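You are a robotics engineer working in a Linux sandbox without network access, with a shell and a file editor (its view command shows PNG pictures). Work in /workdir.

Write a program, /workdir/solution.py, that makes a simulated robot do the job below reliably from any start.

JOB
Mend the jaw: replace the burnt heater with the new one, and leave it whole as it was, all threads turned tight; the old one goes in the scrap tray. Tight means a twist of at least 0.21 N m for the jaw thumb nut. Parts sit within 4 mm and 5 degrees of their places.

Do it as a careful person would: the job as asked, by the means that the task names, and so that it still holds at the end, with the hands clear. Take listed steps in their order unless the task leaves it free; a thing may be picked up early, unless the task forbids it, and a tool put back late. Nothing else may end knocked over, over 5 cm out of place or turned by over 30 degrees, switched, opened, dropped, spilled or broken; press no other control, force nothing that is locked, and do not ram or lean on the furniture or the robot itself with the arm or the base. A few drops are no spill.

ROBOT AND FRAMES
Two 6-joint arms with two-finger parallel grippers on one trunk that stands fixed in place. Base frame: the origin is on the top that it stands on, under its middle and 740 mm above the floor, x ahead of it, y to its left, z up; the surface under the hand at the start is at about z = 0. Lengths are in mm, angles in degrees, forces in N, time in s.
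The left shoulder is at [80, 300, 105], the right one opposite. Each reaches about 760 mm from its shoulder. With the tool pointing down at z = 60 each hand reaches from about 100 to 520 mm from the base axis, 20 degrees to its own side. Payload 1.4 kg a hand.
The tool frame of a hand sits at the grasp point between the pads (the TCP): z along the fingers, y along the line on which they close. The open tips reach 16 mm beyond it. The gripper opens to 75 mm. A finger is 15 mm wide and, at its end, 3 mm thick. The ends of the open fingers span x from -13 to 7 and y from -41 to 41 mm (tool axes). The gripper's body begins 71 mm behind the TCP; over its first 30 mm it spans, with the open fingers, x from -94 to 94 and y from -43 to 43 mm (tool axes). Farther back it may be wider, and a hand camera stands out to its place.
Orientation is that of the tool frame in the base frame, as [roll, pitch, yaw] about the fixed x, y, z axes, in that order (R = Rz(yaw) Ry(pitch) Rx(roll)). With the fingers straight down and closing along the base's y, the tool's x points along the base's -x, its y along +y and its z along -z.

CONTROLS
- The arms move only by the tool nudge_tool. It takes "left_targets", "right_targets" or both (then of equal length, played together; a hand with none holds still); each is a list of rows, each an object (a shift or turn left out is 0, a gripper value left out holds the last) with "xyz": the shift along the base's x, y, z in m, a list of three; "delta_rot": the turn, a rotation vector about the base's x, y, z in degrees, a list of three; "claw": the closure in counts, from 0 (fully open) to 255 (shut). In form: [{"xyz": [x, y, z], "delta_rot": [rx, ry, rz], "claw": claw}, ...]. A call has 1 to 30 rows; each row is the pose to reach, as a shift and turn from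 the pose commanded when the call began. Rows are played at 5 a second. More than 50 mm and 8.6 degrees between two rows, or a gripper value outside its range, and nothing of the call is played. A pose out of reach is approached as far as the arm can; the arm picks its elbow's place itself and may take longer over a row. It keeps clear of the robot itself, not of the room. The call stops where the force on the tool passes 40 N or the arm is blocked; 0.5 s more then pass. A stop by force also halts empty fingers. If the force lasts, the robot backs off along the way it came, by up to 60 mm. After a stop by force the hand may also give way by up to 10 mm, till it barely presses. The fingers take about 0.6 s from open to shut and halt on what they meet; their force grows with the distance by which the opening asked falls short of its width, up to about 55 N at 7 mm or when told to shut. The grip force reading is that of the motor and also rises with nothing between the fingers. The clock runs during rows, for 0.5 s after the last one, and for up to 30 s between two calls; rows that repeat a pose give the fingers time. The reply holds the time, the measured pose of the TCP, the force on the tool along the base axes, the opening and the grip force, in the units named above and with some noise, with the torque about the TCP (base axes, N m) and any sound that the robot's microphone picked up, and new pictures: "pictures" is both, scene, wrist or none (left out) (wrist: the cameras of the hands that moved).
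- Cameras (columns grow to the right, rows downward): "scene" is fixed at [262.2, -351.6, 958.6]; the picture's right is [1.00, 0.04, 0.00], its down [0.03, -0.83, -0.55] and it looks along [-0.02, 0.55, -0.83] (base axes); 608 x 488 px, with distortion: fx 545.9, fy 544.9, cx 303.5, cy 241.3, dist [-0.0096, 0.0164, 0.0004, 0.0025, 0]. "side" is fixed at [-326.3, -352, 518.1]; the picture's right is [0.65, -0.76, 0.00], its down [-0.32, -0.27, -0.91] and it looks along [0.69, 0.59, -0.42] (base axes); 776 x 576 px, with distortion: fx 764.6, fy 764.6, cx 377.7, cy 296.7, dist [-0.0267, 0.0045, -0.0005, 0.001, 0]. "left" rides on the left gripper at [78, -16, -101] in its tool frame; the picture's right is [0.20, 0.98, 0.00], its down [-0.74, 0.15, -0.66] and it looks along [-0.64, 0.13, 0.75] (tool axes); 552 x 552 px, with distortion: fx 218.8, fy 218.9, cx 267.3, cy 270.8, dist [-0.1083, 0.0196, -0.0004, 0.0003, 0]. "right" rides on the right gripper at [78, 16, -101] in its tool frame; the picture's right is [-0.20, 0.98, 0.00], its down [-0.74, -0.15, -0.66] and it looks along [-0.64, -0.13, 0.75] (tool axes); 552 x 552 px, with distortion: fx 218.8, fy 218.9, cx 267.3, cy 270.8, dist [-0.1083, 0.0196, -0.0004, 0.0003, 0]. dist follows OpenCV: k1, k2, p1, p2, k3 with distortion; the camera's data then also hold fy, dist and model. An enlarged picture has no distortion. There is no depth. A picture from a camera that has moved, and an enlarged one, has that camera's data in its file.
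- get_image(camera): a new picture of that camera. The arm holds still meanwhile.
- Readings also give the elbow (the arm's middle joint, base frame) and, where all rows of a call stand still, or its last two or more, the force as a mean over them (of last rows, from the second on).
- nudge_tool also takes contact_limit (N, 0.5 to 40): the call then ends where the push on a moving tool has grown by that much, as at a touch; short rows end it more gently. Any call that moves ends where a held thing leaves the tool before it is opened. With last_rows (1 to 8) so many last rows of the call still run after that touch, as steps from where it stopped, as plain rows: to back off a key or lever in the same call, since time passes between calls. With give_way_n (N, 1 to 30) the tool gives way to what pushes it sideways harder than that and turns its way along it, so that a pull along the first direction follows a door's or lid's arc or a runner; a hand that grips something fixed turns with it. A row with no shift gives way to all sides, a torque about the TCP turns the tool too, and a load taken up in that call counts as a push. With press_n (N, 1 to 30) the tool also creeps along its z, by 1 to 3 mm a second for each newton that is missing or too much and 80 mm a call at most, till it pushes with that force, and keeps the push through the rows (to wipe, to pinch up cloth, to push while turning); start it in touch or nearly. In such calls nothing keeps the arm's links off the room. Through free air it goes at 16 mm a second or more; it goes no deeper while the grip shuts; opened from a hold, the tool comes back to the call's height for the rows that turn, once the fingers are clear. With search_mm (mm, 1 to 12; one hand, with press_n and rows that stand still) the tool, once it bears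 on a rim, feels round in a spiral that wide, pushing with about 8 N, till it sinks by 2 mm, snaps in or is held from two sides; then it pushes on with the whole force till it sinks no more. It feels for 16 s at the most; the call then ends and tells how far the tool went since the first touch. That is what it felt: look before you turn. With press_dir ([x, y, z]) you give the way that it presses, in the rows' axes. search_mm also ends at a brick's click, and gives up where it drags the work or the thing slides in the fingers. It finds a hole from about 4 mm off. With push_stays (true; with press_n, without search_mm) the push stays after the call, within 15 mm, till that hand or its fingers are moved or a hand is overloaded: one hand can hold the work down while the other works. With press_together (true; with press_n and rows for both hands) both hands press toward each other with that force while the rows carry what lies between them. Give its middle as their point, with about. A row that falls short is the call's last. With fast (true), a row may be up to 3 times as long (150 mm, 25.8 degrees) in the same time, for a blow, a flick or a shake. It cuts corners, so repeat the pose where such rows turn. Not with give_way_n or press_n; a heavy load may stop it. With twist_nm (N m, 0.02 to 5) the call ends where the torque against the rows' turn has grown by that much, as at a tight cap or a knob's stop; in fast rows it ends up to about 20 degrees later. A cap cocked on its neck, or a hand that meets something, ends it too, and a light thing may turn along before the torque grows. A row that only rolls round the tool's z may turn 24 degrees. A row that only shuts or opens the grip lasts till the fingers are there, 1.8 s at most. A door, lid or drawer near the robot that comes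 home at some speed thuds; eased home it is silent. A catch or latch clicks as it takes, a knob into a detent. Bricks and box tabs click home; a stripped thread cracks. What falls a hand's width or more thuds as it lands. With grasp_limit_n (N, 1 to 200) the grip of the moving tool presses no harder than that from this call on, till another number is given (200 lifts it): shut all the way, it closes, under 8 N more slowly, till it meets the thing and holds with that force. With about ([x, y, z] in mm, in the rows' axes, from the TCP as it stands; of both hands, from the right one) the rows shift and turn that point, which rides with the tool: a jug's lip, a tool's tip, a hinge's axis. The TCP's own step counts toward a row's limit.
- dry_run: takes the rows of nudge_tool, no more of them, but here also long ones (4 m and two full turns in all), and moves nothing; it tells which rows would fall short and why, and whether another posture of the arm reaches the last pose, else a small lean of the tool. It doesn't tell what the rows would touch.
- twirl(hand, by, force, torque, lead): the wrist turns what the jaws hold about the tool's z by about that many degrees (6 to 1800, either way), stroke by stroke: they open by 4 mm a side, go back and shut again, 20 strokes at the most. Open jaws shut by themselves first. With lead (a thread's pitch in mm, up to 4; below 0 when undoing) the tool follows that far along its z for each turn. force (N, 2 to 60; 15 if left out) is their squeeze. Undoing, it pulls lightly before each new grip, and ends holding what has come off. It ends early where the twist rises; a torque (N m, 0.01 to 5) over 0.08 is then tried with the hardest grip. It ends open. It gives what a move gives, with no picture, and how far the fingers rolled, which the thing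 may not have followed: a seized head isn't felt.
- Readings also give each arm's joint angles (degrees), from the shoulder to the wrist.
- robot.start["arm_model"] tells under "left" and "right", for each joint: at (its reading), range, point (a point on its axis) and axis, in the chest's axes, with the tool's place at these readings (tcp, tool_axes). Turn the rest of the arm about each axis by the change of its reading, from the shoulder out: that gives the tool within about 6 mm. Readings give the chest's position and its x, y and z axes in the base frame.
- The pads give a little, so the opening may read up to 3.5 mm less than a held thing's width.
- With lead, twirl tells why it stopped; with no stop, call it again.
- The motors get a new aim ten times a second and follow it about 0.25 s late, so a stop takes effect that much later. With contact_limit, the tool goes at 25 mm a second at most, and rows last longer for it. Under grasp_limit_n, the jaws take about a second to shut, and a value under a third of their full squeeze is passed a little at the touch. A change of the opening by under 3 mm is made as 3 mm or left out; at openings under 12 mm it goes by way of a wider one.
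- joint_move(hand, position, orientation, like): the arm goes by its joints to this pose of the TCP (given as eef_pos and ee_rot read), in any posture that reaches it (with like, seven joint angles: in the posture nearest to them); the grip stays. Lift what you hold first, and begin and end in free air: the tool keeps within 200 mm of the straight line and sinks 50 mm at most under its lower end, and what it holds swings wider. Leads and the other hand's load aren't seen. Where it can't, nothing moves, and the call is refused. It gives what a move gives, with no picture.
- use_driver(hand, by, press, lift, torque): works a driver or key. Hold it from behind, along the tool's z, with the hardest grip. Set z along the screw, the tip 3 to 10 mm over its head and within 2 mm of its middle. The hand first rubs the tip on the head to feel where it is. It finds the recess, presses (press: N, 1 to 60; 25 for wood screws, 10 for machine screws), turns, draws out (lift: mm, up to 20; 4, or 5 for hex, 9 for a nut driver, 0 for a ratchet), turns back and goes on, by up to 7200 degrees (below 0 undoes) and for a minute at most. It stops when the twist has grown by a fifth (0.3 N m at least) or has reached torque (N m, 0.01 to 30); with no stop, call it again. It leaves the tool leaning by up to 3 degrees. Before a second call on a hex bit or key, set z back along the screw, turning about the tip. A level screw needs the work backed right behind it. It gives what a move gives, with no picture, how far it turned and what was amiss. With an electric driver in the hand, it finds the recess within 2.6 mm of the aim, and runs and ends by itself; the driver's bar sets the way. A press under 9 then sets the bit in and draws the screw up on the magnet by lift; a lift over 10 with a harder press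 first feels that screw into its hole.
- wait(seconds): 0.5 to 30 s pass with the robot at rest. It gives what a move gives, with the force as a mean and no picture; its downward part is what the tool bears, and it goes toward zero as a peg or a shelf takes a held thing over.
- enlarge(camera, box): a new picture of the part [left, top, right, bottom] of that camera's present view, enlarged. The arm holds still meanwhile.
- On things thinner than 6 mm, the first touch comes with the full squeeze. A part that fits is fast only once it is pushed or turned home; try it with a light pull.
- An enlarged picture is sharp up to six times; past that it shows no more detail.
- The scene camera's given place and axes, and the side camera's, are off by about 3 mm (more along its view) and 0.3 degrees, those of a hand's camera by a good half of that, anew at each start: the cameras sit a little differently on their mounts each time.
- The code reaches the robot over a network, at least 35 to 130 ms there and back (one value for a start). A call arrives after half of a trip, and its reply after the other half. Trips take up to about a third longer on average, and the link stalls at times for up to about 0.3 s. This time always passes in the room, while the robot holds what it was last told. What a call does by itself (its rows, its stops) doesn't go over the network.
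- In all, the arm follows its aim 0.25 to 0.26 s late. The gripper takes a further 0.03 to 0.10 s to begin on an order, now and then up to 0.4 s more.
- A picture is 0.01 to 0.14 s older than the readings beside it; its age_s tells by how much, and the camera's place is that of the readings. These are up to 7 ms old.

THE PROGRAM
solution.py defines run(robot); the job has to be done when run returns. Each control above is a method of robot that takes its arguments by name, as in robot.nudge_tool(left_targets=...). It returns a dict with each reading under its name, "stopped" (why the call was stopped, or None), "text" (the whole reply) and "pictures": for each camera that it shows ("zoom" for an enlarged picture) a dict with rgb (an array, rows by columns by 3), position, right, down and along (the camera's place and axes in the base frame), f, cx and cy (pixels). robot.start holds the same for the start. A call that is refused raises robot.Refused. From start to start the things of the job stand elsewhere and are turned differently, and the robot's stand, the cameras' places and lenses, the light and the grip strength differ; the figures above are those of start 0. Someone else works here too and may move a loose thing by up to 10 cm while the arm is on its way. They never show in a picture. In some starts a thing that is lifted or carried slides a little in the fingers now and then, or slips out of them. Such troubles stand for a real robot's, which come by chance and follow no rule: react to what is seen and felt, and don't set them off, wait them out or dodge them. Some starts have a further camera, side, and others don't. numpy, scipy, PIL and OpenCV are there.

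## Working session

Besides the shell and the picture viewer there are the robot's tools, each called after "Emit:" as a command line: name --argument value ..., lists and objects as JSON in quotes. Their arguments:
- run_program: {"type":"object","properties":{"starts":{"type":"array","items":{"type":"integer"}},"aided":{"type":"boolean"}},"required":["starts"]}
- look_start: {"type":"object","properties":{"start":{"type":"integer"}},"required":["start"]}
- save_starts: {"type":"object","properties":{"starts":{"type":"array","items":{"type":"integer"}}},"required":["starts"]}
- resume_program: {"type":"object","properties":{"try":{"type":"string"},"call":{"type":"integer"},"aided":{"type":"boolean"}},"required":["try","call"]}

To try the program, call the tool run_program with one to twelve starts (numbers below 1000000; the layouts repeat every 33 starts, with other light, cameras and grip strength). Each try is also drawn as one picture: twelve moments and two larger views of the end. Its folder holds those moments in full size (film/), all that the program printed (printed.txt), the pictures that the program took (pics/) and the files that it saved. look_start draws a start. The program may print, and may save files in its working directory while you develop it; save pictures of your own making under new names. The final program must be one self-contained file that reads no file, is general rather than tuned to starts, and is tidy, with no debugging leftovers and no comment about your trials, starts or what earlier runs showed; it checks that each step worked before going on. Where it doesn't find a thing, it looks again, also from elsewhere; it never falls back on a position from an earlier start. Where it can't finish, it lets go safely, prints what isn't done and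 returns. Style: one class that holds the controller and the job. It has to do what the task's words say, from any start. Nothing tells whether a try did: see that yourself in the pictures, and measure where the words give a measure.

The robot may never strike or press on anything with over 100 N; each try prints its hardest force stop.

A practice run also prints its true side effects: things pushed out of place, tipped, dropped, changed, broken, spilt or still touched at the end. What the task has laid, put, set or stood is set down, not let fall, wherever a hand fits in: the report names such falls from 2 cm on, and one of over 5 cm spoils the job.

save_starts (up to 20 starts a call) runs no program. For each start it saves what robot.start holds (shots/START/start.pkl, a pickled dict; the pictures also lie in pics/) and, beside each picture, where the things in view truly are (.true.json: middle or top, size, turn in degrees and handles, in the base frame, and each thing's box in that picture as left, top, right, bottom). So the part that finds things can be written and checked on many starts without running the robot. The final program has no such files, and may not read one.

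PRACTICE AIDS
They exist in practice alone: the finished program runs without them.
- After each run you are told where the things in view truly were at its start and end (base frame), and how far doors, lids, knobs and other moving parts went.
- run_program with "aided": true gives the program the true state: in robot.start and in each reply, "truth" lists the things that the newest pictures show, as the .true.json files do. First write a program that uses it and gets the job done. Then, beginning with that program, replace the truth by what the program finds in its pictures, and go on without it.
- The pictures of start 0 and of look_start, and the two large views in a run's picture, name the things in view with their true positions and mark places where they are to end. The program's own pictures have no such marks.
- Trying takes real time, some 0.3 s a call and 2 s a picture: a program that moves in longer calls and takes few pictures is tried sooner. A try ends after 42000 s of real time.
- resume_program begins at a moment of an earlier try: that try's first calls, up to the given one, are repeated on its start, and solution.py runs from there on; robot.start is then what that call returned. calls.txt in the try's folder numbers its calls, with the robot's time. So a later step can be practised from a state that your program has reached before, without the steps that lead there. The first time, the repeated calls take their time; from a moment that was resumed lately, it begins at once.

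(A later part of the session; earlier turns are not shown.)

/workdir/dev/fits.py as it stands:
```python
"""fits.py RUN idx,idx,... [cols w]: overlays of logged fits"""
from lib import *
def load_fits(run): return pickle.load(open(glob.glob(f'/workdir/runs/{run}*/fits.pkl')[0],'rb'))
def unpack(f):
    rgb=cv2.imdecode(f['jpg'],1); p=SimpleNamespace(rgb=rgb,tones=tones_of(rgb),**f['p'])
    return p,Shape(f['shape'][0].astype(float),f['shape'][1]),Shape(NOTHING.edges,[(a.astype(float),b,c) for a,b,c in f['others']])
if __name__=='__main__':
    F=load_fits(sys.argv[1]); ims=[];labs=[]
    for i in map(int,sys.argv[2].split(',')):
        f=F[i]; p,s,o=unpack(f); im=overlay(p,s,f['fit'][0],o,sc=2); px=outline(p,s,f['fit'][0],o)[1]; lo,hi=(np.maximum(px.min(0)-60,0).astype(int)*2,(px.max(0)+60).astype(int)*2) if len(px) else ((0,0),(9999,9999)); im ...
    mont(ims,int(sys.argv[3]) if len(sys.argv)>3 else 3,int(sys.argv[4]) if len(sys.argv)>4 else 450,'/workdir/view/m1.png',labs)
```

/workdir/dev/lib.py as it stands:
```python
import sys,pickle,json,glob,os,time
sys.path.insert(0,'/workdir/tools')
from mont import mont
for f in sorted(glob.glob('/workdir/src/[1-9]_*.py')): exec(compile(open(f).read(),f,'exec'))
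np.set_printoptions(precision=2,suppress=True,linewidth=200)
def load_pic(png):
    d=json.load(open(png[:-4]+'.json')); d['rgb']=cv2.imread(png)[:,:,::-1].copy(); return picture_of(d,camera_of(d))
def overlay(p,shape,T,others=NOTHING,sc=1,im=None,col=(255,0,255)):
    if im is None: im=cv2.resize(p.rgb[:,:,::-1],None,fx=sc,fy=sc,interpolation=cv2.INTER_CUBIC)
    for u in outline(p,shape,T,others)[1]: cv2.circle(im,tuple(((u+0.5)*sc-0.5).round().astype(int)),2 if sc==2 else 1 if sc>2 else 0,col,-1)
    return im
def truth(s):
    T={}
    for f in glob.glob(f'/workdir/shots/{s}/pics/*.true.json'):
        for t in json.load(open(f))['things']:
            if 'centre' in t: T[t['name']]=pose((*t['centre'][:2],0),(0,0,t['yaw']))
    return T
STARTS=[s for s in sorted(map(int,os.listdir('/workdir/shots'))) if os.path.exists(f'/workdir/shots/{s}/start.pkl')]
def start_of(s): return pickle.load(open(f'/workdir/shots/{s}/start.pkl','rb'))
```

```bash
cd /workdir && head -20 runs/013_start1/trace.txt | cut -c1-100; sed -n '/== 5/,$p' runs/013_start1/trace.txt | cut -c1-215 | grep -v "^    1 rows.*\]   ->"; cd dev; python3 fits.py 013 4,5,6,7,8,9,10,11,12,13,14,15,16,17,18 5 280
```

```text
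281.9 [247.3, -282.3, 62.9] [179.2, 2.4, 134.5] [1.0, 0.0, -0.3]
283.0 [247.3, -282.3, 62.9] [179.2, 2.4, 134.5] [0.6, -1.1, 0.1]
284.0 [247.3, -282.3, 63.0] [179.2, 2.4, 134.5] [0.3, 0.1, 0.1]
285.1 [247.3, -282.3, 63.0] [179.2, 2.4, 134.5] [0.6, -0.1, -0.5]
286.1 [247.3, -282.3, 63.0] [179.2, 2.4, 134.5] [0.2, -0.2, -0.7]
287.1 [247.3, -282.3, 63.0] [179.2, 2.4, 134.5] [0.6, -0.1, 0.2]
288.2 [247.3, -282.3, 63.0] [179.2, 2.4, 134.5] [0.4, 0.5, -0.7]
289.2 [247.4, -282.3, 63.1] [179.2, 2.4, 134.5] [1.0, -0.8, -0.8]
290.3 [247.4, -282.3, 63.1] [179.2, 2.4, 134.5] [0.7, 0.2, 0.0]
291.3 [247.4, -282.3, 63.1] [179.2, 2.4, 134.5] [0.0, -0.2, -1.4]
292.4 [247.4, -282.3, 63.1] [179.2, 2.4, 134.5] [-0.1, -0.5, -0.3]
293.4 [247.4, -282.3, 63.1] [179.2, 2.4, 134.5] [0.2, -0.4, 0.6]
    1 rows [3. 0. 0. 0. 0. 0.]   -> #255 t294.1 J[  24.62 -177.27   61.07] z[-1.58  0.06] yaw 0.1 F[
295.2 [250.1, -282.5, 63.2] [179.2, 2.4, 134.5] [0.4, 0.7, -0.5]
296.2 [250.1, -282.5, 63.2] [179.2, 2.3, 134.5] [0.2, -0.7, -0.1]
297.3 [250.1, -282.5, 63.2] [179.2, 2.3, 134.6] [-0.4, -0.1, 0.6]
298.3 [250.1, -282.5, 63.2] [179.2, 2.3, 134.6] [-0.1, -0.4, 0.1]
299.4 [250.1, -282.5, 63.2] [179.2, 2.3, 134.6] [-0.4, -0.3, -0.4]
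300.4 [250.1, -282.5, 63.2] [179.2, 2.3, 134.6] [-0.4, -0.3, 0.6]
301.4 [250.1, -282.5, 63.2] [179.2, 2.3, 134.6] [-0.9, 0.0, 0.3]
== 5 fit_heater
 > pick new heater
 > choose_grasp new heater
 < grasp [ -0.   0.   9.   0. 180.   0.] lean 0.0
    1 rows [0. 0. 0. 0. 0. 0.] claw 28  -> #292 t338.4 J[-242.47   -6.54   50.99] z[0.12 0.2 ] yaw -178.0 F[-0.3, 1.2, -0.5] Tz 0.03 w28.5 g0.0
 > travel
    30 rows [ 244.57 -260.79   49.63    5.19    1.01 -134.15]   -> #293 t345.4 J[102.17 -15.9  104.99] z[ 0.27 -0.05] yaw 47.8 F[-1.8, -0.7, -0.4] Tz 0.07 w28.5 g0.2
    11 rows [ 83.46 -91.04 -32.48   1.89  -0.83 -48.08]   -> #294 t348.3 J[222.3  -20.82  75.06] z[-0.29  0.1 ] yaw -0.4 F[-3.0, 0.7, -0.1] Tz 0.03 w28.5 g0.0
  measure rest True [fit 8 sup 0.74 len 416 d [ 0.7   4.47  3.1  -0.14 -0.15  0.23]] like 0.89 J [231.39 -17.5    3.1    0.01  -0.21  -0.12] 
  measure new heater True [fit 9 sup 0.67 len 257 d [ 0.96 -1.81  0.01  0.    0.   -0.06]] like 1.00 J [223.26 -16.09  28.07   0.01  -0.2   -0.17] 
    2 rows [  2.01   3.22 -18.6   -0.3   -0.06   0.14]   -> #298 t350.4 J[222.47 -15.64  54.28] z[-0.09 -0.22] yaw -0.1 F[1.7, -0.1, 1.0] Tz 0.01 w28.5 g0.0
  measure rest True [fit 10 sup 0.70 len 404 d [ 0.2   1.15  0.94 -0.15 -0.17  0.07]] like 0.88 J [230.72 -16.55   4.05   0.02  -0.43  -0.05] 
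  measure new heater True [fit 11 sup 0.65 len 289 d [ 0.28 -0.89  0.01  0.    0.   -0.  ]] like 0.86 J [221.36 -14.98  28.98   0.02  -0.43  -0.05] 
 > lower 0
    7 rows [  0.3   -0.08 -12.03   0.17  -0.07   0.02]  {'contact_limit': 6} -> #304 t355.0 J[221.45 -14.59  38.28] z[ 0.61 -0.05] yaw 0.0 F[-2.3, -0.3, -0.8] Tz -0.03 w28.5 g0.0
 < short 0.31
    1 rows [0. 0. 0. 0. 0. 0.] claw 0 {'grasp_limit_n': 50} -> #305 t356.1 J[222.41 -13.55  39.94] z[0.92 0.14] yaw 0.1 F[3.0, -1.1, 3.0] Tz 0.06 w11.5 g47.4
    6 rows [-0.4   0.02 32.    0.   -0.   -0.  ]   -> #306 t357.9 J[222.47 -13.24  71.58] z[1.02 0.34] yaw 0.1 F[-2.5, 0.5, -0.5] Tz 0.04 w11.5 g47.3
 > put 12 1 3
 > travel
    11 rows [-145.45  169.32   14.6     1.61   -0.41    0.05]   -> #307 t360.8 J[ 1.21 -1.93 81.34] z[ 0.17 -0.52] yaw 0.2 F[2.0, 0.4, -1.4] Tz 0.0 w11.5 g47.1
 > hold_over 24 3
  fix True [fit 12 sup 0.79 len 661 d [ 1.28 -1.22  0.22  0.09 -0.16 -0.24]] change [-1.52  1.08 -0.31 -0.06  0.19  0.22]
  measure new heater True [fit 13 sup 0.61 len 196 d [ 1.78 -1.59 -3.89 -0.57 -0.58 -0.11]] like 0.67 J [ 2.01 -0.26 68.89  0.08 -0.72  0.03] in hand [-1.13  0.12 14.85]
 > hold_over 12 1
  fix True [fit 14 sup 0.84 len 593 d [-0.54  0.58 -0.08  0.09  0.05  0.1 ]] change [-0.1  -0.58  0.24 -0.09  0.03 -0.14]
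  measure new heater True [fit 15 sup 0.57 len 208 d [ 0.24 -0.41 -1.42 -0.48 -0.48  0.01]] like 0.72 J [ 2.46 -0.83 59.28 -0.1  -0.86 -0.14] in hand [-1.6   0.   16.26]
  fix True [fit 16 sup 0.83 len 590 d [-0.56  0.08 -0.11  0.07  0.    0.06]] change [-0.4  -0.25 -0.28 -0.08  0.03 -0.04]
  measure new heater True [fit 17 sup 0.61 len 208 d [ 0.15 -0.68 -1.87 -0.69 -0.7   0.18]] like 0.67 J [ 1.63 -0.6  59.33 -0.23 -0.9   0.31] in hand [-2.22 -0.37 18.12]
 > lower 3
    7 rows [  0.46   0.37 -13.2    0.78   0.49  -0.26]  {'contact_limit': 6} -> #321 t369.6 J[-0.41 -0.22 68.56] z[-2.2  0.1] yaw -0.0 F[-0.9, 0.0, 0.2] Tz 0.02 w11.5 g47.1 stopped in row 7 (right hand): the force o
 < short 1.07
    1 rows [0. 0. 0. 0. 0. 0.] claw 28  -> #322 t370.6 J[-0.48 -0.14 68.76] z[-2.2  0.1] yaw -0.0 F[0.3, 0.0, 0.0] Tz 0.0 w28.5 g0.0
    5 rows [-0.35 -0.16 30.08 -0.   -0.   -0.  ]   -> #323 t372.1 J[-1.17 -0.09 97.99] z[-2.2 -0. ] yaw 0.1 F[0.0, 0.3, -1.0] Tz 0.04 w28.5 g0.1
  fix True [fit 18 sup 0.86 len 644 d [-0.04 -0.02  0.57 -0.08 -0.03 -0.02]] change [-0.65 -0.35 -0.68  0.06  0.08  0.05]
  measure new heater True [fit 19 sup 0.58 len 282 d [-0.89  0.17 -0.   -0.   -0.    0.28]] like 1.00 J [ 0.55 -0.51 49.3  -0.   -0.    0.28] 
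== 6 fit_bar
 > pick bar
 > choose_grasp bar
 < grasp [ -0.    0.   31.5   0.  180.    0. ] lean 0.0
    1 rows [0. 0. 0. 0. 0. 0.] claw 34  -> #326 t373.3 J[-0.77  0.26 97.48] z[-2.26  0.06] yaw -0.1 F[-0.4, -0.2, -1.5] Tz -0.02 w34.4 g0.1
 > travel
    10 rows [-108.82 -151.81  -26.15   -3.31   -0.58    0.03]   -> #327 t375.9 J[  23.84 -178.88   71.81] z[-0.37 -0.56] yaw -0.2 F[0.4, 0.3, 0.7] Tz -0.02 w34.4 g0.1
  measure bar True [fit 20 sup 0.83 len 352 d [ 0.78 -0.13 -0.64 -0.08 -0.08  0.06]] like 1.00 J [  24.29 -179.34   -1.68   -0.6     0.05    0.13] 
    3 rows [  1.67  -0.11 -24.07  -0.21  -0.28   0.29]   -> #329 t377.2 J[  25.44 -178.11   48.53] z[-0.06 -0.25] yaw 0.1 F[-1.5, 0.8, 1.0] Tz -0.02 w34.4 g0.1
  measure bar True [fit 21 sup 0.74 len 370 d [-0.24 -0.04 -0.06  0.03  0.03 -0.18]] like 1.00 J [  24.15 -179.54   -1.74   -0.6     0.09   -0.05] 
 > lower 0
    6 rows [  0.59   0.4  -11.3    0.06  -0.03   0.2 ]  {'contact_limit': 6} -> #336 t382.9 J[  24.28 -179.14   30.26] z[-0.07 -0.67] yaw -0.1 F[0.1, -0.3, 0.5] Tz 0.05 w34.4 g0.1
 < short 0.5
    1 rows [0. 0. 0. 0. 0. 0.] claw 0 {'grasp_limit_n': 50} -> #337 t384.7 J[  24.16 -178.74   30.16] z[-0.16 -0.67] yaw -0.0 F[-1.0, -0.3, -0.1] Tz 0.02 w13.7 g51.6
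    6 rows [-0.58  0.01 32.16 -0.   -0.    0.  ]   -> #338 t386.4 J[  25.82 -177.66   60.34] z[ 0.14 -0.48] yaw -0.1 F[-0.1, 0.4, -3.4] Tz 0.0 w13.7 g51.1
 > put 27 0.7 3
 > travel
    12 rows [106.11 151.39  59.97   1.91  -0.68   0.25]   -> #339 t389.4 J[  0.51  -0.94 123.19] z[0.37 0.14] yaw 0.0 F[-0.9, -0.3, -3.0] Tz -0.02 w13.7 g51.5
 > hold_over 39 3
  fix True [fit 22 sup 0.90 len 344 d [ 0.73  0.41 -0.18  0.44 -0.25 -0.02]] change [-1.25 -0.03 -0.17 -0.22  0.11  0.  ]
  measure bar True [fit 23 sup 0.81 len 351 d [-0.01  0.03  0.93 -0.74 -0.75  0.16]] like 0.86 J [ 0.29 -1.18 89.67 -0.4  -1.28  0.06] in hand [-0.06  0.   30.98]
 > hold_over 27 0.7
    2 rows [  1.07   0.32 -12.89   1.14   0.64   0.01]   -> #343 t391.6 J[  1.06  -0.44 108.65] z[-1.14 -0.13] yaw -0.5 F[-0.1, 0.8, -1.9] Tz 0.01 w13.7 g52.1
  fix True [fit 24 sup 0.90 len 341 d [ 0.17 -0.27  0.34  0.2  -0.18 -0.04]] change [-0.77  0.04 -0.44  0.02  0.06 -0.03]
  measure bar True [fit 25 sup 0.80 len 349 d [ 0.02  0.02  0.22 -0.1  -0.11  0.01]] like 0.86 J [-0.54 -0.92 74.68 -0.23 -0.07  0.09] in hand [-0.06  0.04 30.76]
  fix True [fit 26 sup 0.90 len 337 d [-0.43 -0.09 -0.23  0.16 -0.07  0.02]] change [-0.3  -0.06  0.18 -0.02 -0.02 -0.05]
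  measure bar True [fit 27 sup 0.80 len 349 d [ 0.01  0.01 -0.06  0.02  0.01  0.01]] like 0.86 J [-0.3   0.48 78.78  0.14  0.07 -0.  ] in hand [-0.06  0.05 30.82]
 > lower 3
    16 rows [  0.3   -0.33 -31.84  -0.15   0.05  -0.  ]  {'contact_limit': 6} -> #353 t399.2 J[ 0.39  0.61 88.84] z[-1.04  0.08] yaw -0.0 F[-0.3, 0.0, -1.0] Tz -0.02 w13.7 g51.8 stopped in row 12 (right hand): the f
    6 rows [ -0.17  -0.61 -11.1    0.09   0.23  -0.12]  {'contact_limit': 10} -> #354 t400.5 J[ 0.44  0.12 87.56] z[-1.24  0.19] yaw -0.1 F[-2.0, -0.6, -1.0] Tz -0.02 w13.7 g51.3 stopped in row 4 (right hand): the f
 < short 6.75
    1 rows [0. 0. 0. 0. 0. 0.] claw 34  -> #355 t401.5 J[-0.38  0.85 87.69] z[-1.64  0.3 ] yaw -0.1 F[-1.7, -0.5, -1.6] Tz 0.01 w33.7 g0.0
    5 rows [-0.38 -0.17 30.01 -0.01  0.    0.  ]   -> #356 t403.0 J[ -0.52   1.08 116.01] z[-1.74  0.1 ] yaw -0.1 F[0.3, -0.8, -0.6] Tz 0.01 w33.7 g0.1
  fix True [fit 28 sup 0.77 len 621 d [ 0.08 -0.72  6.74 -1.01  0.02  0.09]] change [-0.56 -0.98 -5.65  0.7  -0.02 -0.09]
  measure bar True [fit 29 sup 0.87 len 354 d [0.08 0.11 0.91 0.07 0.09 0.08]] like 1.00 J [-0.02  0.13 50.91 -0.02  0.11  0.08] 
```

View /workdir/view/m1.png

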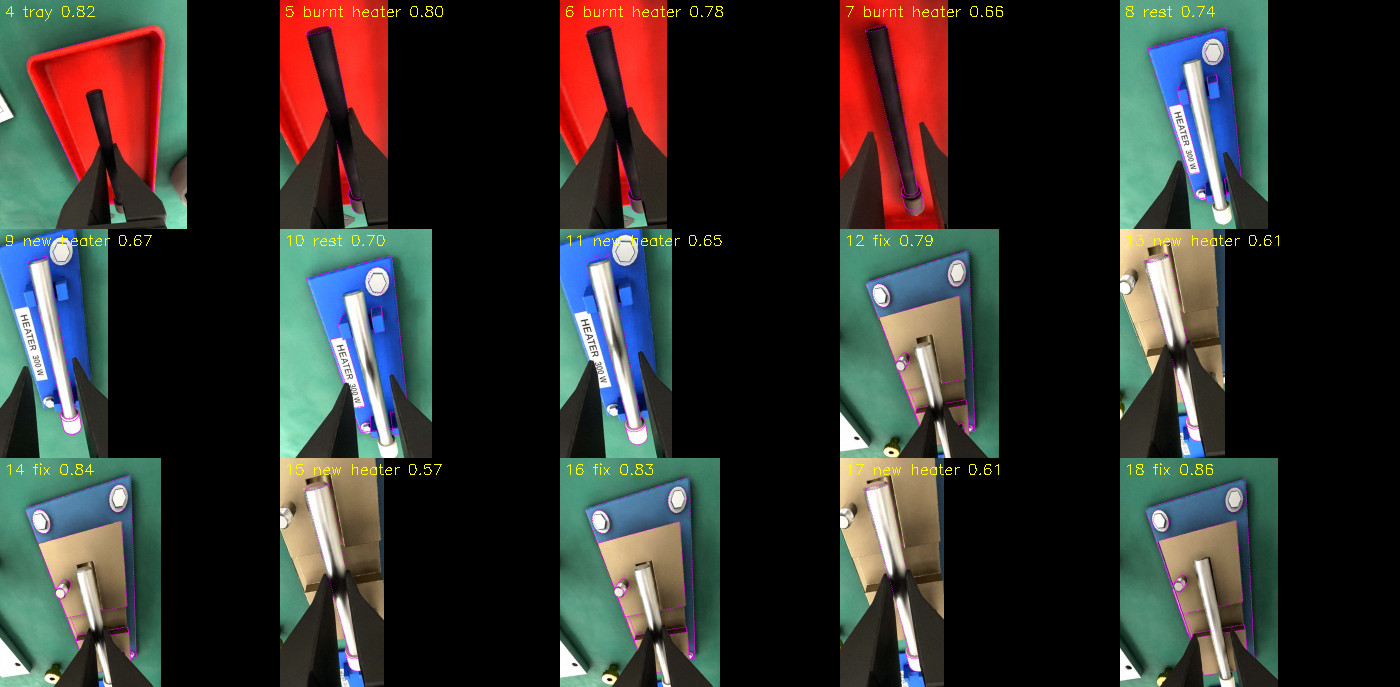

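```bash
cd /workdir && ls && wc -l src/* && cat src/1_geom.py src/2_shapes.py src/3_things.py
```

```text
dev
exp
mk
old
pics
runs
shots
solution.py
src
start0
tools
view
   82 src/1_geom.py
  116 src/2_shapes.py
  108 src/3_things.py
  198 src/4_vision.py
   76 src/5_arm.py
  478 src/6_job.py
 1058 total
"""Replaces the burnt heater of a crimp jaw, with the arm that stands nearest to it.

Things are found by their colours and then measured by fitting their edges to enlarged pictures. The jaw is
bolted down and serves as the landmark from which the error of the arm's readings is learnt.
Poses are 4 x 4 matrices in the base frame; lengths are in mm and angles in degrees.
"""
import itertools
import math
from collections import namedtuple
from types import SimpleNamespace

import cv2
import numpy as np
from scipy.spatial import ConvexHull
from scipy.spatial.transform import Rotation

# ------------------------------------------------------------------------------------------------ poses

UP = np.array([0.0, 0.0, 1.0])


def pose(xyz=(0, 0, 0), turn=(0, 0, 0)):
    """The pose with this origin, turned by this rotation vector."""
    out = np.eye(4)
    out[:3, :3] = cv2.Rodrigues(np.radians(np.asarray(turn, float)))[0]
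    out[:3, 3] = xyz
    return out


def framed(origin, axes):
    """The pose with this origin and these x, y and z axes."""
    return pose(origin, Rotation.from_matrix(np.transpose(axes)).as_rotvec(degrees=True))


def inv(T):
    out = np.eye(4)
    out[:3, :3] = T[:3, :3].T
    out[:3, 3] = -T[:3, :3].T @ T[:3, 3]
    return out


def apply(T, points):
    return np.asarray(points, float) @ T[:3, :3].T + T[:3, 3]


def raised(T, by):
    return pose(by * UP) @ T


def gap(A, B):
    """The shift and the rotation vector, as six numbers, that lead from pose A to pose B."""
    return np.r_[B[:3, 3] - A[:3, 3], Rotation.from_matrix(B[:3, :3] @ A[:3, :3].T).as_rotvec(degrees=True)]


def stepped(T, step):
    """The pose that this shift and rotation vector lead to."""
    out = pose(turn=step[3:]) @ T
    out[:3, 3] = T[:3, 3] + step[:3]
    return out


def norm(v):
    return float(np.linalg.norm(v))


def wrap(angle):
    return (angle + 180) % 360 - 180


def bearing(v):
    return math.degrees(math.atan2(v[1], v[0]))


def slant(a, b=UP):
    """The angle between two unit vectors."""
    return math.degrees(math.acos(np.clip(np.dot(a, b), -1, 1)))


def levelled(T, z=0):
    return pose((*T[:2, 3], z), bearing(T[:, 0]) * UP)


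# ------------------------------------------------------------------------------------------------ shapes

# A row of edges holds a point, the edge's direction, the two faces that meet there, whether they meet in a crease,
# how much the edge counts and the length that the point stands for. A solid is convex: its planes and a ball round it.
Shape = namedtuple('Shape', 'edges solids')
NOTHING = Shape(np.zeros((0, 15)), [])


def union(*shapes):
    return Shape(np.vstack([shape.edges for shape in (NOTHING, *shapes)]), sum((shape.solids for shape in shapes), []))


def placed(shape, T):
    rows, back = shape.edges.copy(), inv(T)
    rows[:, :3] = apply(T, rows[:, :3])
    rows[:, 3:12] = (rows[:, 3:12].reshape(-1, 3) @ T[:3, :3].T).reshape(-1, 9)
    return Shape(rows, [(planes @ back, apply(T, middle), size) for planes, middle, size in shape.solids])


def edges_of(shape):
    """The edges that count, without the solids."""
    return Shape(shape.edges[shape.edges[:, 13] > 0], [])


def edge(a, b, face1, face2, crease, weight):
    length = norm(b - a)
    count = int(length / (1.5 if weight else 8) + 0.77) or 1
    points = a + np.outer((np.arange(count) + 0.5) / count, b - a)
    common = np.r_[(b - a) / length, face1, face2, crease, weight, length / count]
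    return Shape(np.hstack([points, np.tile(common, (count, 1))]), [])


def solid(corners):
    middle = corners.mean(axis=0)
    planes = np.unique(ConvexHull(corners).equations.round(4), axis=0)
    return Shape(NOTHING.edges, [(planes, middle, np.linalg.norm(corners - middle, axis=1).max())])


def circle(centre, radius, count=28):
    angles = np.arange(count) * 2 * math.pi / count
    return np.asarray(centre, float) + radius * 1.004 * np.c_[np.cos(angles), np.sin(angles)]


def rectangle(x, y):
    return np.array([(x[0], y[0]), (x[1], y[0]), (x[1], y[1]), (x[0], y[1])], float)


def rounded(half, radius):
    """A rectangle about the origin with round corners."""
    arc = circle((0, 0), radius, 16)
    return np.array([arc[(4 * k + i) % 16] + np.multiply(signs, np.subtract(half, radius))
                     for k, signs in enumerate(((1, 1), (-1, 1), (-1, -1), (1, -1))) for i in range(5)])


def prism(section, axis, ends, weight=1.0, rims=(1, 1), creases=True):
    """A convex, anticlockwise section drawn out along an axis."""
    frame = np.roll(np.eye(3), -(axis + 1), axis=0)
    rings = [np.c_[section, np.full(len(section), end)] @ frame for end in ends]
    sides = np.cross(np.roll(rings[0], -1, axis=0) - rings[0], frame[2])
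    sides /= np.linalg.norm(sides, axis=1)[:, None]
    parts = [solid(np.vstack(rings))]
    for i in range(len(section)):
        parts.append(edge(rings[0][i], rings[1][i], sides[i - 1], sides[i], creases, weight))
        parts += [edge(ring[i - 1], ring[i], sides[i - 1], sign * frame[2], True, weight * rim)
                  for ring, sign, rim in zip(rings, (-1, 1), rims)]
    return union(*parts)


def box(x, y, z, **how):
    return prism(rectangle(x, y), 2, z, **how)


def rod(centre, radius, axis, ends, **how):
    return prism(circle(centre, radius), axis, ends, creases=False, **how)


def taper(near, far, weight):
    """The solid between two four-cornered sections; only its outline shows."""
    sides = np.cross(np.roll(far, -1, axis=0) - near, far - np.roll(near, -1, axis=0))
    outward = np.sign((sides * (near - (near + far).mean(axis=0) / 2)).sum(1))
    sides *= (outward / np.linalg.norm(sides, axis=1))[:, None]
    return union(solid(np.vstack([near, far])),
                 *(edge(near[i], far[i], sides[i - 1], sides[i], False, weight) for i in range(4)))


def mark(outline, z, weight=1.0, facing=UP):
    """An outline drawn on a level face."""
    corners = np.c_[outline, np.full(len(outline), z)]
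    return union(*(edge(a, b, facing, facing, True, weight) for a, b in zip(corners, np.roll(corners, 1, axis=0))))


def hidden_by(shape, points, eye):
    """Which of these points lie in or behind the shape, seen from the eye."""
    hidden = np.zeros(len(points), bool)
    distance = np.linalg.norm(eye - points, axis=1)
    rays = (eye - points) / distance[:, None]
    for planes, middle, size in shape.solids:
        aside = ((middle - points) ** 2).sum(1) - ((middle - points) * rays).sum(1) ** 2
        near = np.flatnonzero(~hidden & (aside < size ** 2))
        rate = rays[near] @ planes[:, :3].T + 1e-12
        reach = -(points[near] @ planes[:, :3].T + planes[:, 3] + 0.05) / rate
        enter = np.where(rate < 0, reach, 0).max(axis=1)
        hidden[near] = enter < np.minimum(np.where(rate > 0, reach, np.inf).min(axis=1), distance[near])
    return hidden


def clearance(first, second, enough=40):
    """About how far two shapes are apart, up to enough; below zero they overlap."""
    for one, other in ((first, second), (second, first)):
        points = one.edges[::3, :3]
        for planes, middle, size in other.solids:
            near = points[((points - middle) ** 2).sum(1) < (size + max(enough, 0)) ** 2]
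            enough = (near @ planes[:, :3].T + planes[:, 3]).max(axis=1).min(initial=enough)
    return enough


# ------------------------------------------------------------------------------------------------ the things

PAD = np.array([0.0, 0.0, 9.0])  # the place between the finger tips that takes hold of a thing, in the tool's axes
STUDS = {'first nut': (45, 20), 'second nut': (-45, -20)}
GROOVE_Z, BAR_Z, NUT_Z, STUD_TOP = 49.3, 50, 64, 73
PITCH = 1.25


def finger(side):
    levels = ((13.7, -4.7, 0, 2.5), (-1.7, -18.6, 0, 5.3), (-14.8, -30.2, 0.9, 7.8), (-52.3, -64.2, 3.2, 23.9),
              (-72, -70, 4, 25))
    sections = [np.array([(x, side * y, z) for x, y in rectangle((back, 6.6), (inner, outer))])
                for z, back, inner, outer in levels]
    return union(*map(taper, sections, sections[1:], (1, 1, 1, 0)))


FINGERS = {side: finger(side) for side in (-1, 1)}
WRIST = union(box((-94, 14), (-55, 55), (-100, -68), weight=0), box((-110, 5), (-45, 45), (-220, -100), weight=0))
CAMERA = box((60, 105), (-35, 35), (-135, -88), weight=0)


def hand_shape(opening):
    """The fingers and the wrist, in the tool's axes."""
    return union(WRIST, *(placed(shape, pose((0, side * opening / 2, 0))) for side, shape in FINGERS.items()))


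def hand_pose(point, yaw, lean=0):
    """The hand with its pads at this point, facing that way, its fingers pointing down or leaning ahead."""
    return pose(point, yaw * UP) @ pose(turn=(0, 180 - lean, 0)) @ pose(-PAD)


def centred(T):
    """A part's pose in the tool's axes, once the flat pads have drawn it to their middle and squared it up."""
    y, z = np.array([0, math.copysign(1, T[1, 1]), 0]), T[:3, 2] * (1, 0, 1)
    return framed(T[:3, 3] * (1, 0, 1), [np.cross(y, z) / norm(z), y, z / norm(z)])


def spots(colour, xs, ys, z):
    return colour, np.array([(x, y, z) for x in xs for y in ys], float)


def ring(colour, outline, z):
    return colour, np.c_[outline, np.full(len(outline), z)]


# A kind of thing has its shape, patches of colour that tell it from others, and the height of its origin
# when it rests on the table.
Kind = namedtuple('Kind', 'shape patches rests')

JAW = Kind(
    union(box((-99.9, 99.9), (-44.9, 44.9), (0, 6.9), rims=(0.3, 1)),
          *(mark(circle((x, y), 7.5), 9.25) for x in (-89, 89) for y in (-34, 34)),
          mark(rectangle((-30.2, 30.2), (-45, -35.5)), 8),
          box((-74.9, 74.9), (-30, 30), (16, 38.2), rims=(1, 0)),
          box((-74.9, 74.9), (-34.1, -30), (17, 38.7), weight=0.4),
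          *(edges_of(box(xs, (-30, 30), (38.2, 49.3), rims=(0.2, 1))) for xs in ((-74.9, -15.1), (15.1, 74.9))),
          *(box(xs, ys, (38.2, 49.3), weight=0) for xs in ((-74.9, -15.1), (15.1, 74.9))
            for ys in ((-30, -6.7), (6.7, 30))), box((-74.9, -57.5), (-30, 30), (38.2, 49.3), weight=0),
          *(rod(stud, 3.85, 2, (49.3, STUD_TOP), rims=(0.3, 0.5)) for stud in STUDS.values())),
    [spots('blue', (-90, 90), (-18, 0, 18), 7), spots('blue', (-65, -45, 45, 65), (-40, 40), 7),
     ring('table', rounded((114, 59), 45), 0)], 0)

BAR = Kind(
    union(box((-70, 70), (-29, 29), (0, 14)), box((-17.5, 17.5), (-6.2, 6.2), (14, 29), weight=0.3),
          *(mark(circle(stud, 4.6), 14, weight=0.5) for stud in STUDS.values())),
    [spots('pale', (-60, -30, 0, 30, 60), (-20, 0, 20), 14)], 0)

NUT = Kind(
    union(rod((0, 0), 13.7, 2, (19, 29.5)), rod((0, 0), 7.75, 2, (0, 19)),
          mark(circle((0, 0), 4.25), 29.5), mark(circle((0, 0), 4.25), 0, facing=-UP)),
    [ring('brass', circle((0, 0), 9, 10), 29)], 0)

HEATER = union(rod((0, 0), 6.1, 0, (-56, 77.4)), rod((0, 0), 9.4, 0, (77.4, 97.5)), rod((0, 0), 2.2, 0, (97.5, 107)))
OLD_HEATER = Kind(HEATER, [spots('dark', range(-50, 75, 10), (0,), 0)], 7.4)
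NEW_HEATER = Kind(HEATER, [spots('pale', range(-50, 75, 20), (0,), 3), spots('pale', (83, 92), (-4, 4), 5)], 7.4)

REST = Kind(
    union(box((-73.7, 73.7), (-27.3, 27.3), (0, 5), rims=(0.3, 1)),
          mark(circle((63.5, -18), 7.06), 7.3), mark(circle((-63.5, 18), 7.06), 7.3),
          mark(rectangle((-34.4, 35), (-25, -13.65)), 5.9),
          *(box(xs, ys, (5, 27.2), weight=0.3) for xs in ((-48.7, -39.1), (49.75, 59))
            for ys in ((-11.3, -4.65), (9.65, 16.3)))),
    [spots('blue', range(-45, 70, 18), (21,), 5), spots('blue', (-67, -55, -43, 45), (-20,), 5),
     spots('pale', (-28, -10, 10, 28), (-19,), 6), ring('table', rounded((90, 42), 35), 0)], 0)
ON_REST = pose((-10, 2, 25))

TRAY = Kind(
    union(edges_of(prism(rounded((105, 55), 12), 2, (0, 35), creases=False)),
          box((-100, 100), (-50, 50), (0.5, 4), weight=0),
          *(box((-98, 98), ys, (0.5, 34.5), weight=0) for ys in ((-54, -50), (50, 54))),
          *(box(xs, (-48, 48), (0.5, 34.5), weight=0) for xs in ((-104, -100), (100, 104)))),
    [spots('red', range(-99, 100, 33), (-49, 0, 49), z) for z in (4, 32)], 0)

KINDS = {'jaw': JAW, 'bar': BAR, 'first nut': NUT, 'second nut': NUT, 'burnt heater': OLD_HEATER,
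         'new heater': NEW_HEATER, 'rest': REST, 'tray': TRAY}

CLOSED_JAW = Kind(
    union(JAW.shape, placed(BAR.shape, pose(BAR_Z * UP)), placed(HEATER, pose(GROOVE_Z * UP)),
          *(placed(NUT.shape, pose((*stud, NUT_Z))) for stud in STUDS.values())),
    JAW.patches + [spots('pale', (-60, -20, 20, 60), (-12, 12), NUT_Z)]
    + [ring('brass', circle(stud, 8, 5), NUT_Z + 29) for stud in STUDS.values()], 0)
FULL_REST = Kind(union(REST.shape, placed(HEATER, ON_REST)), REST.patches, 0)

# the robot's own trunk and the feet of its arms
TRUNK = union(rod((0, 0), 52, 2, (0, 90), weight=0), rod((0, 0), 28, 2, (90, 400), weight=0),
              *(rod((60, y), 50, 2, (0, 140), weight=0) for y in (-300, 300)))
```

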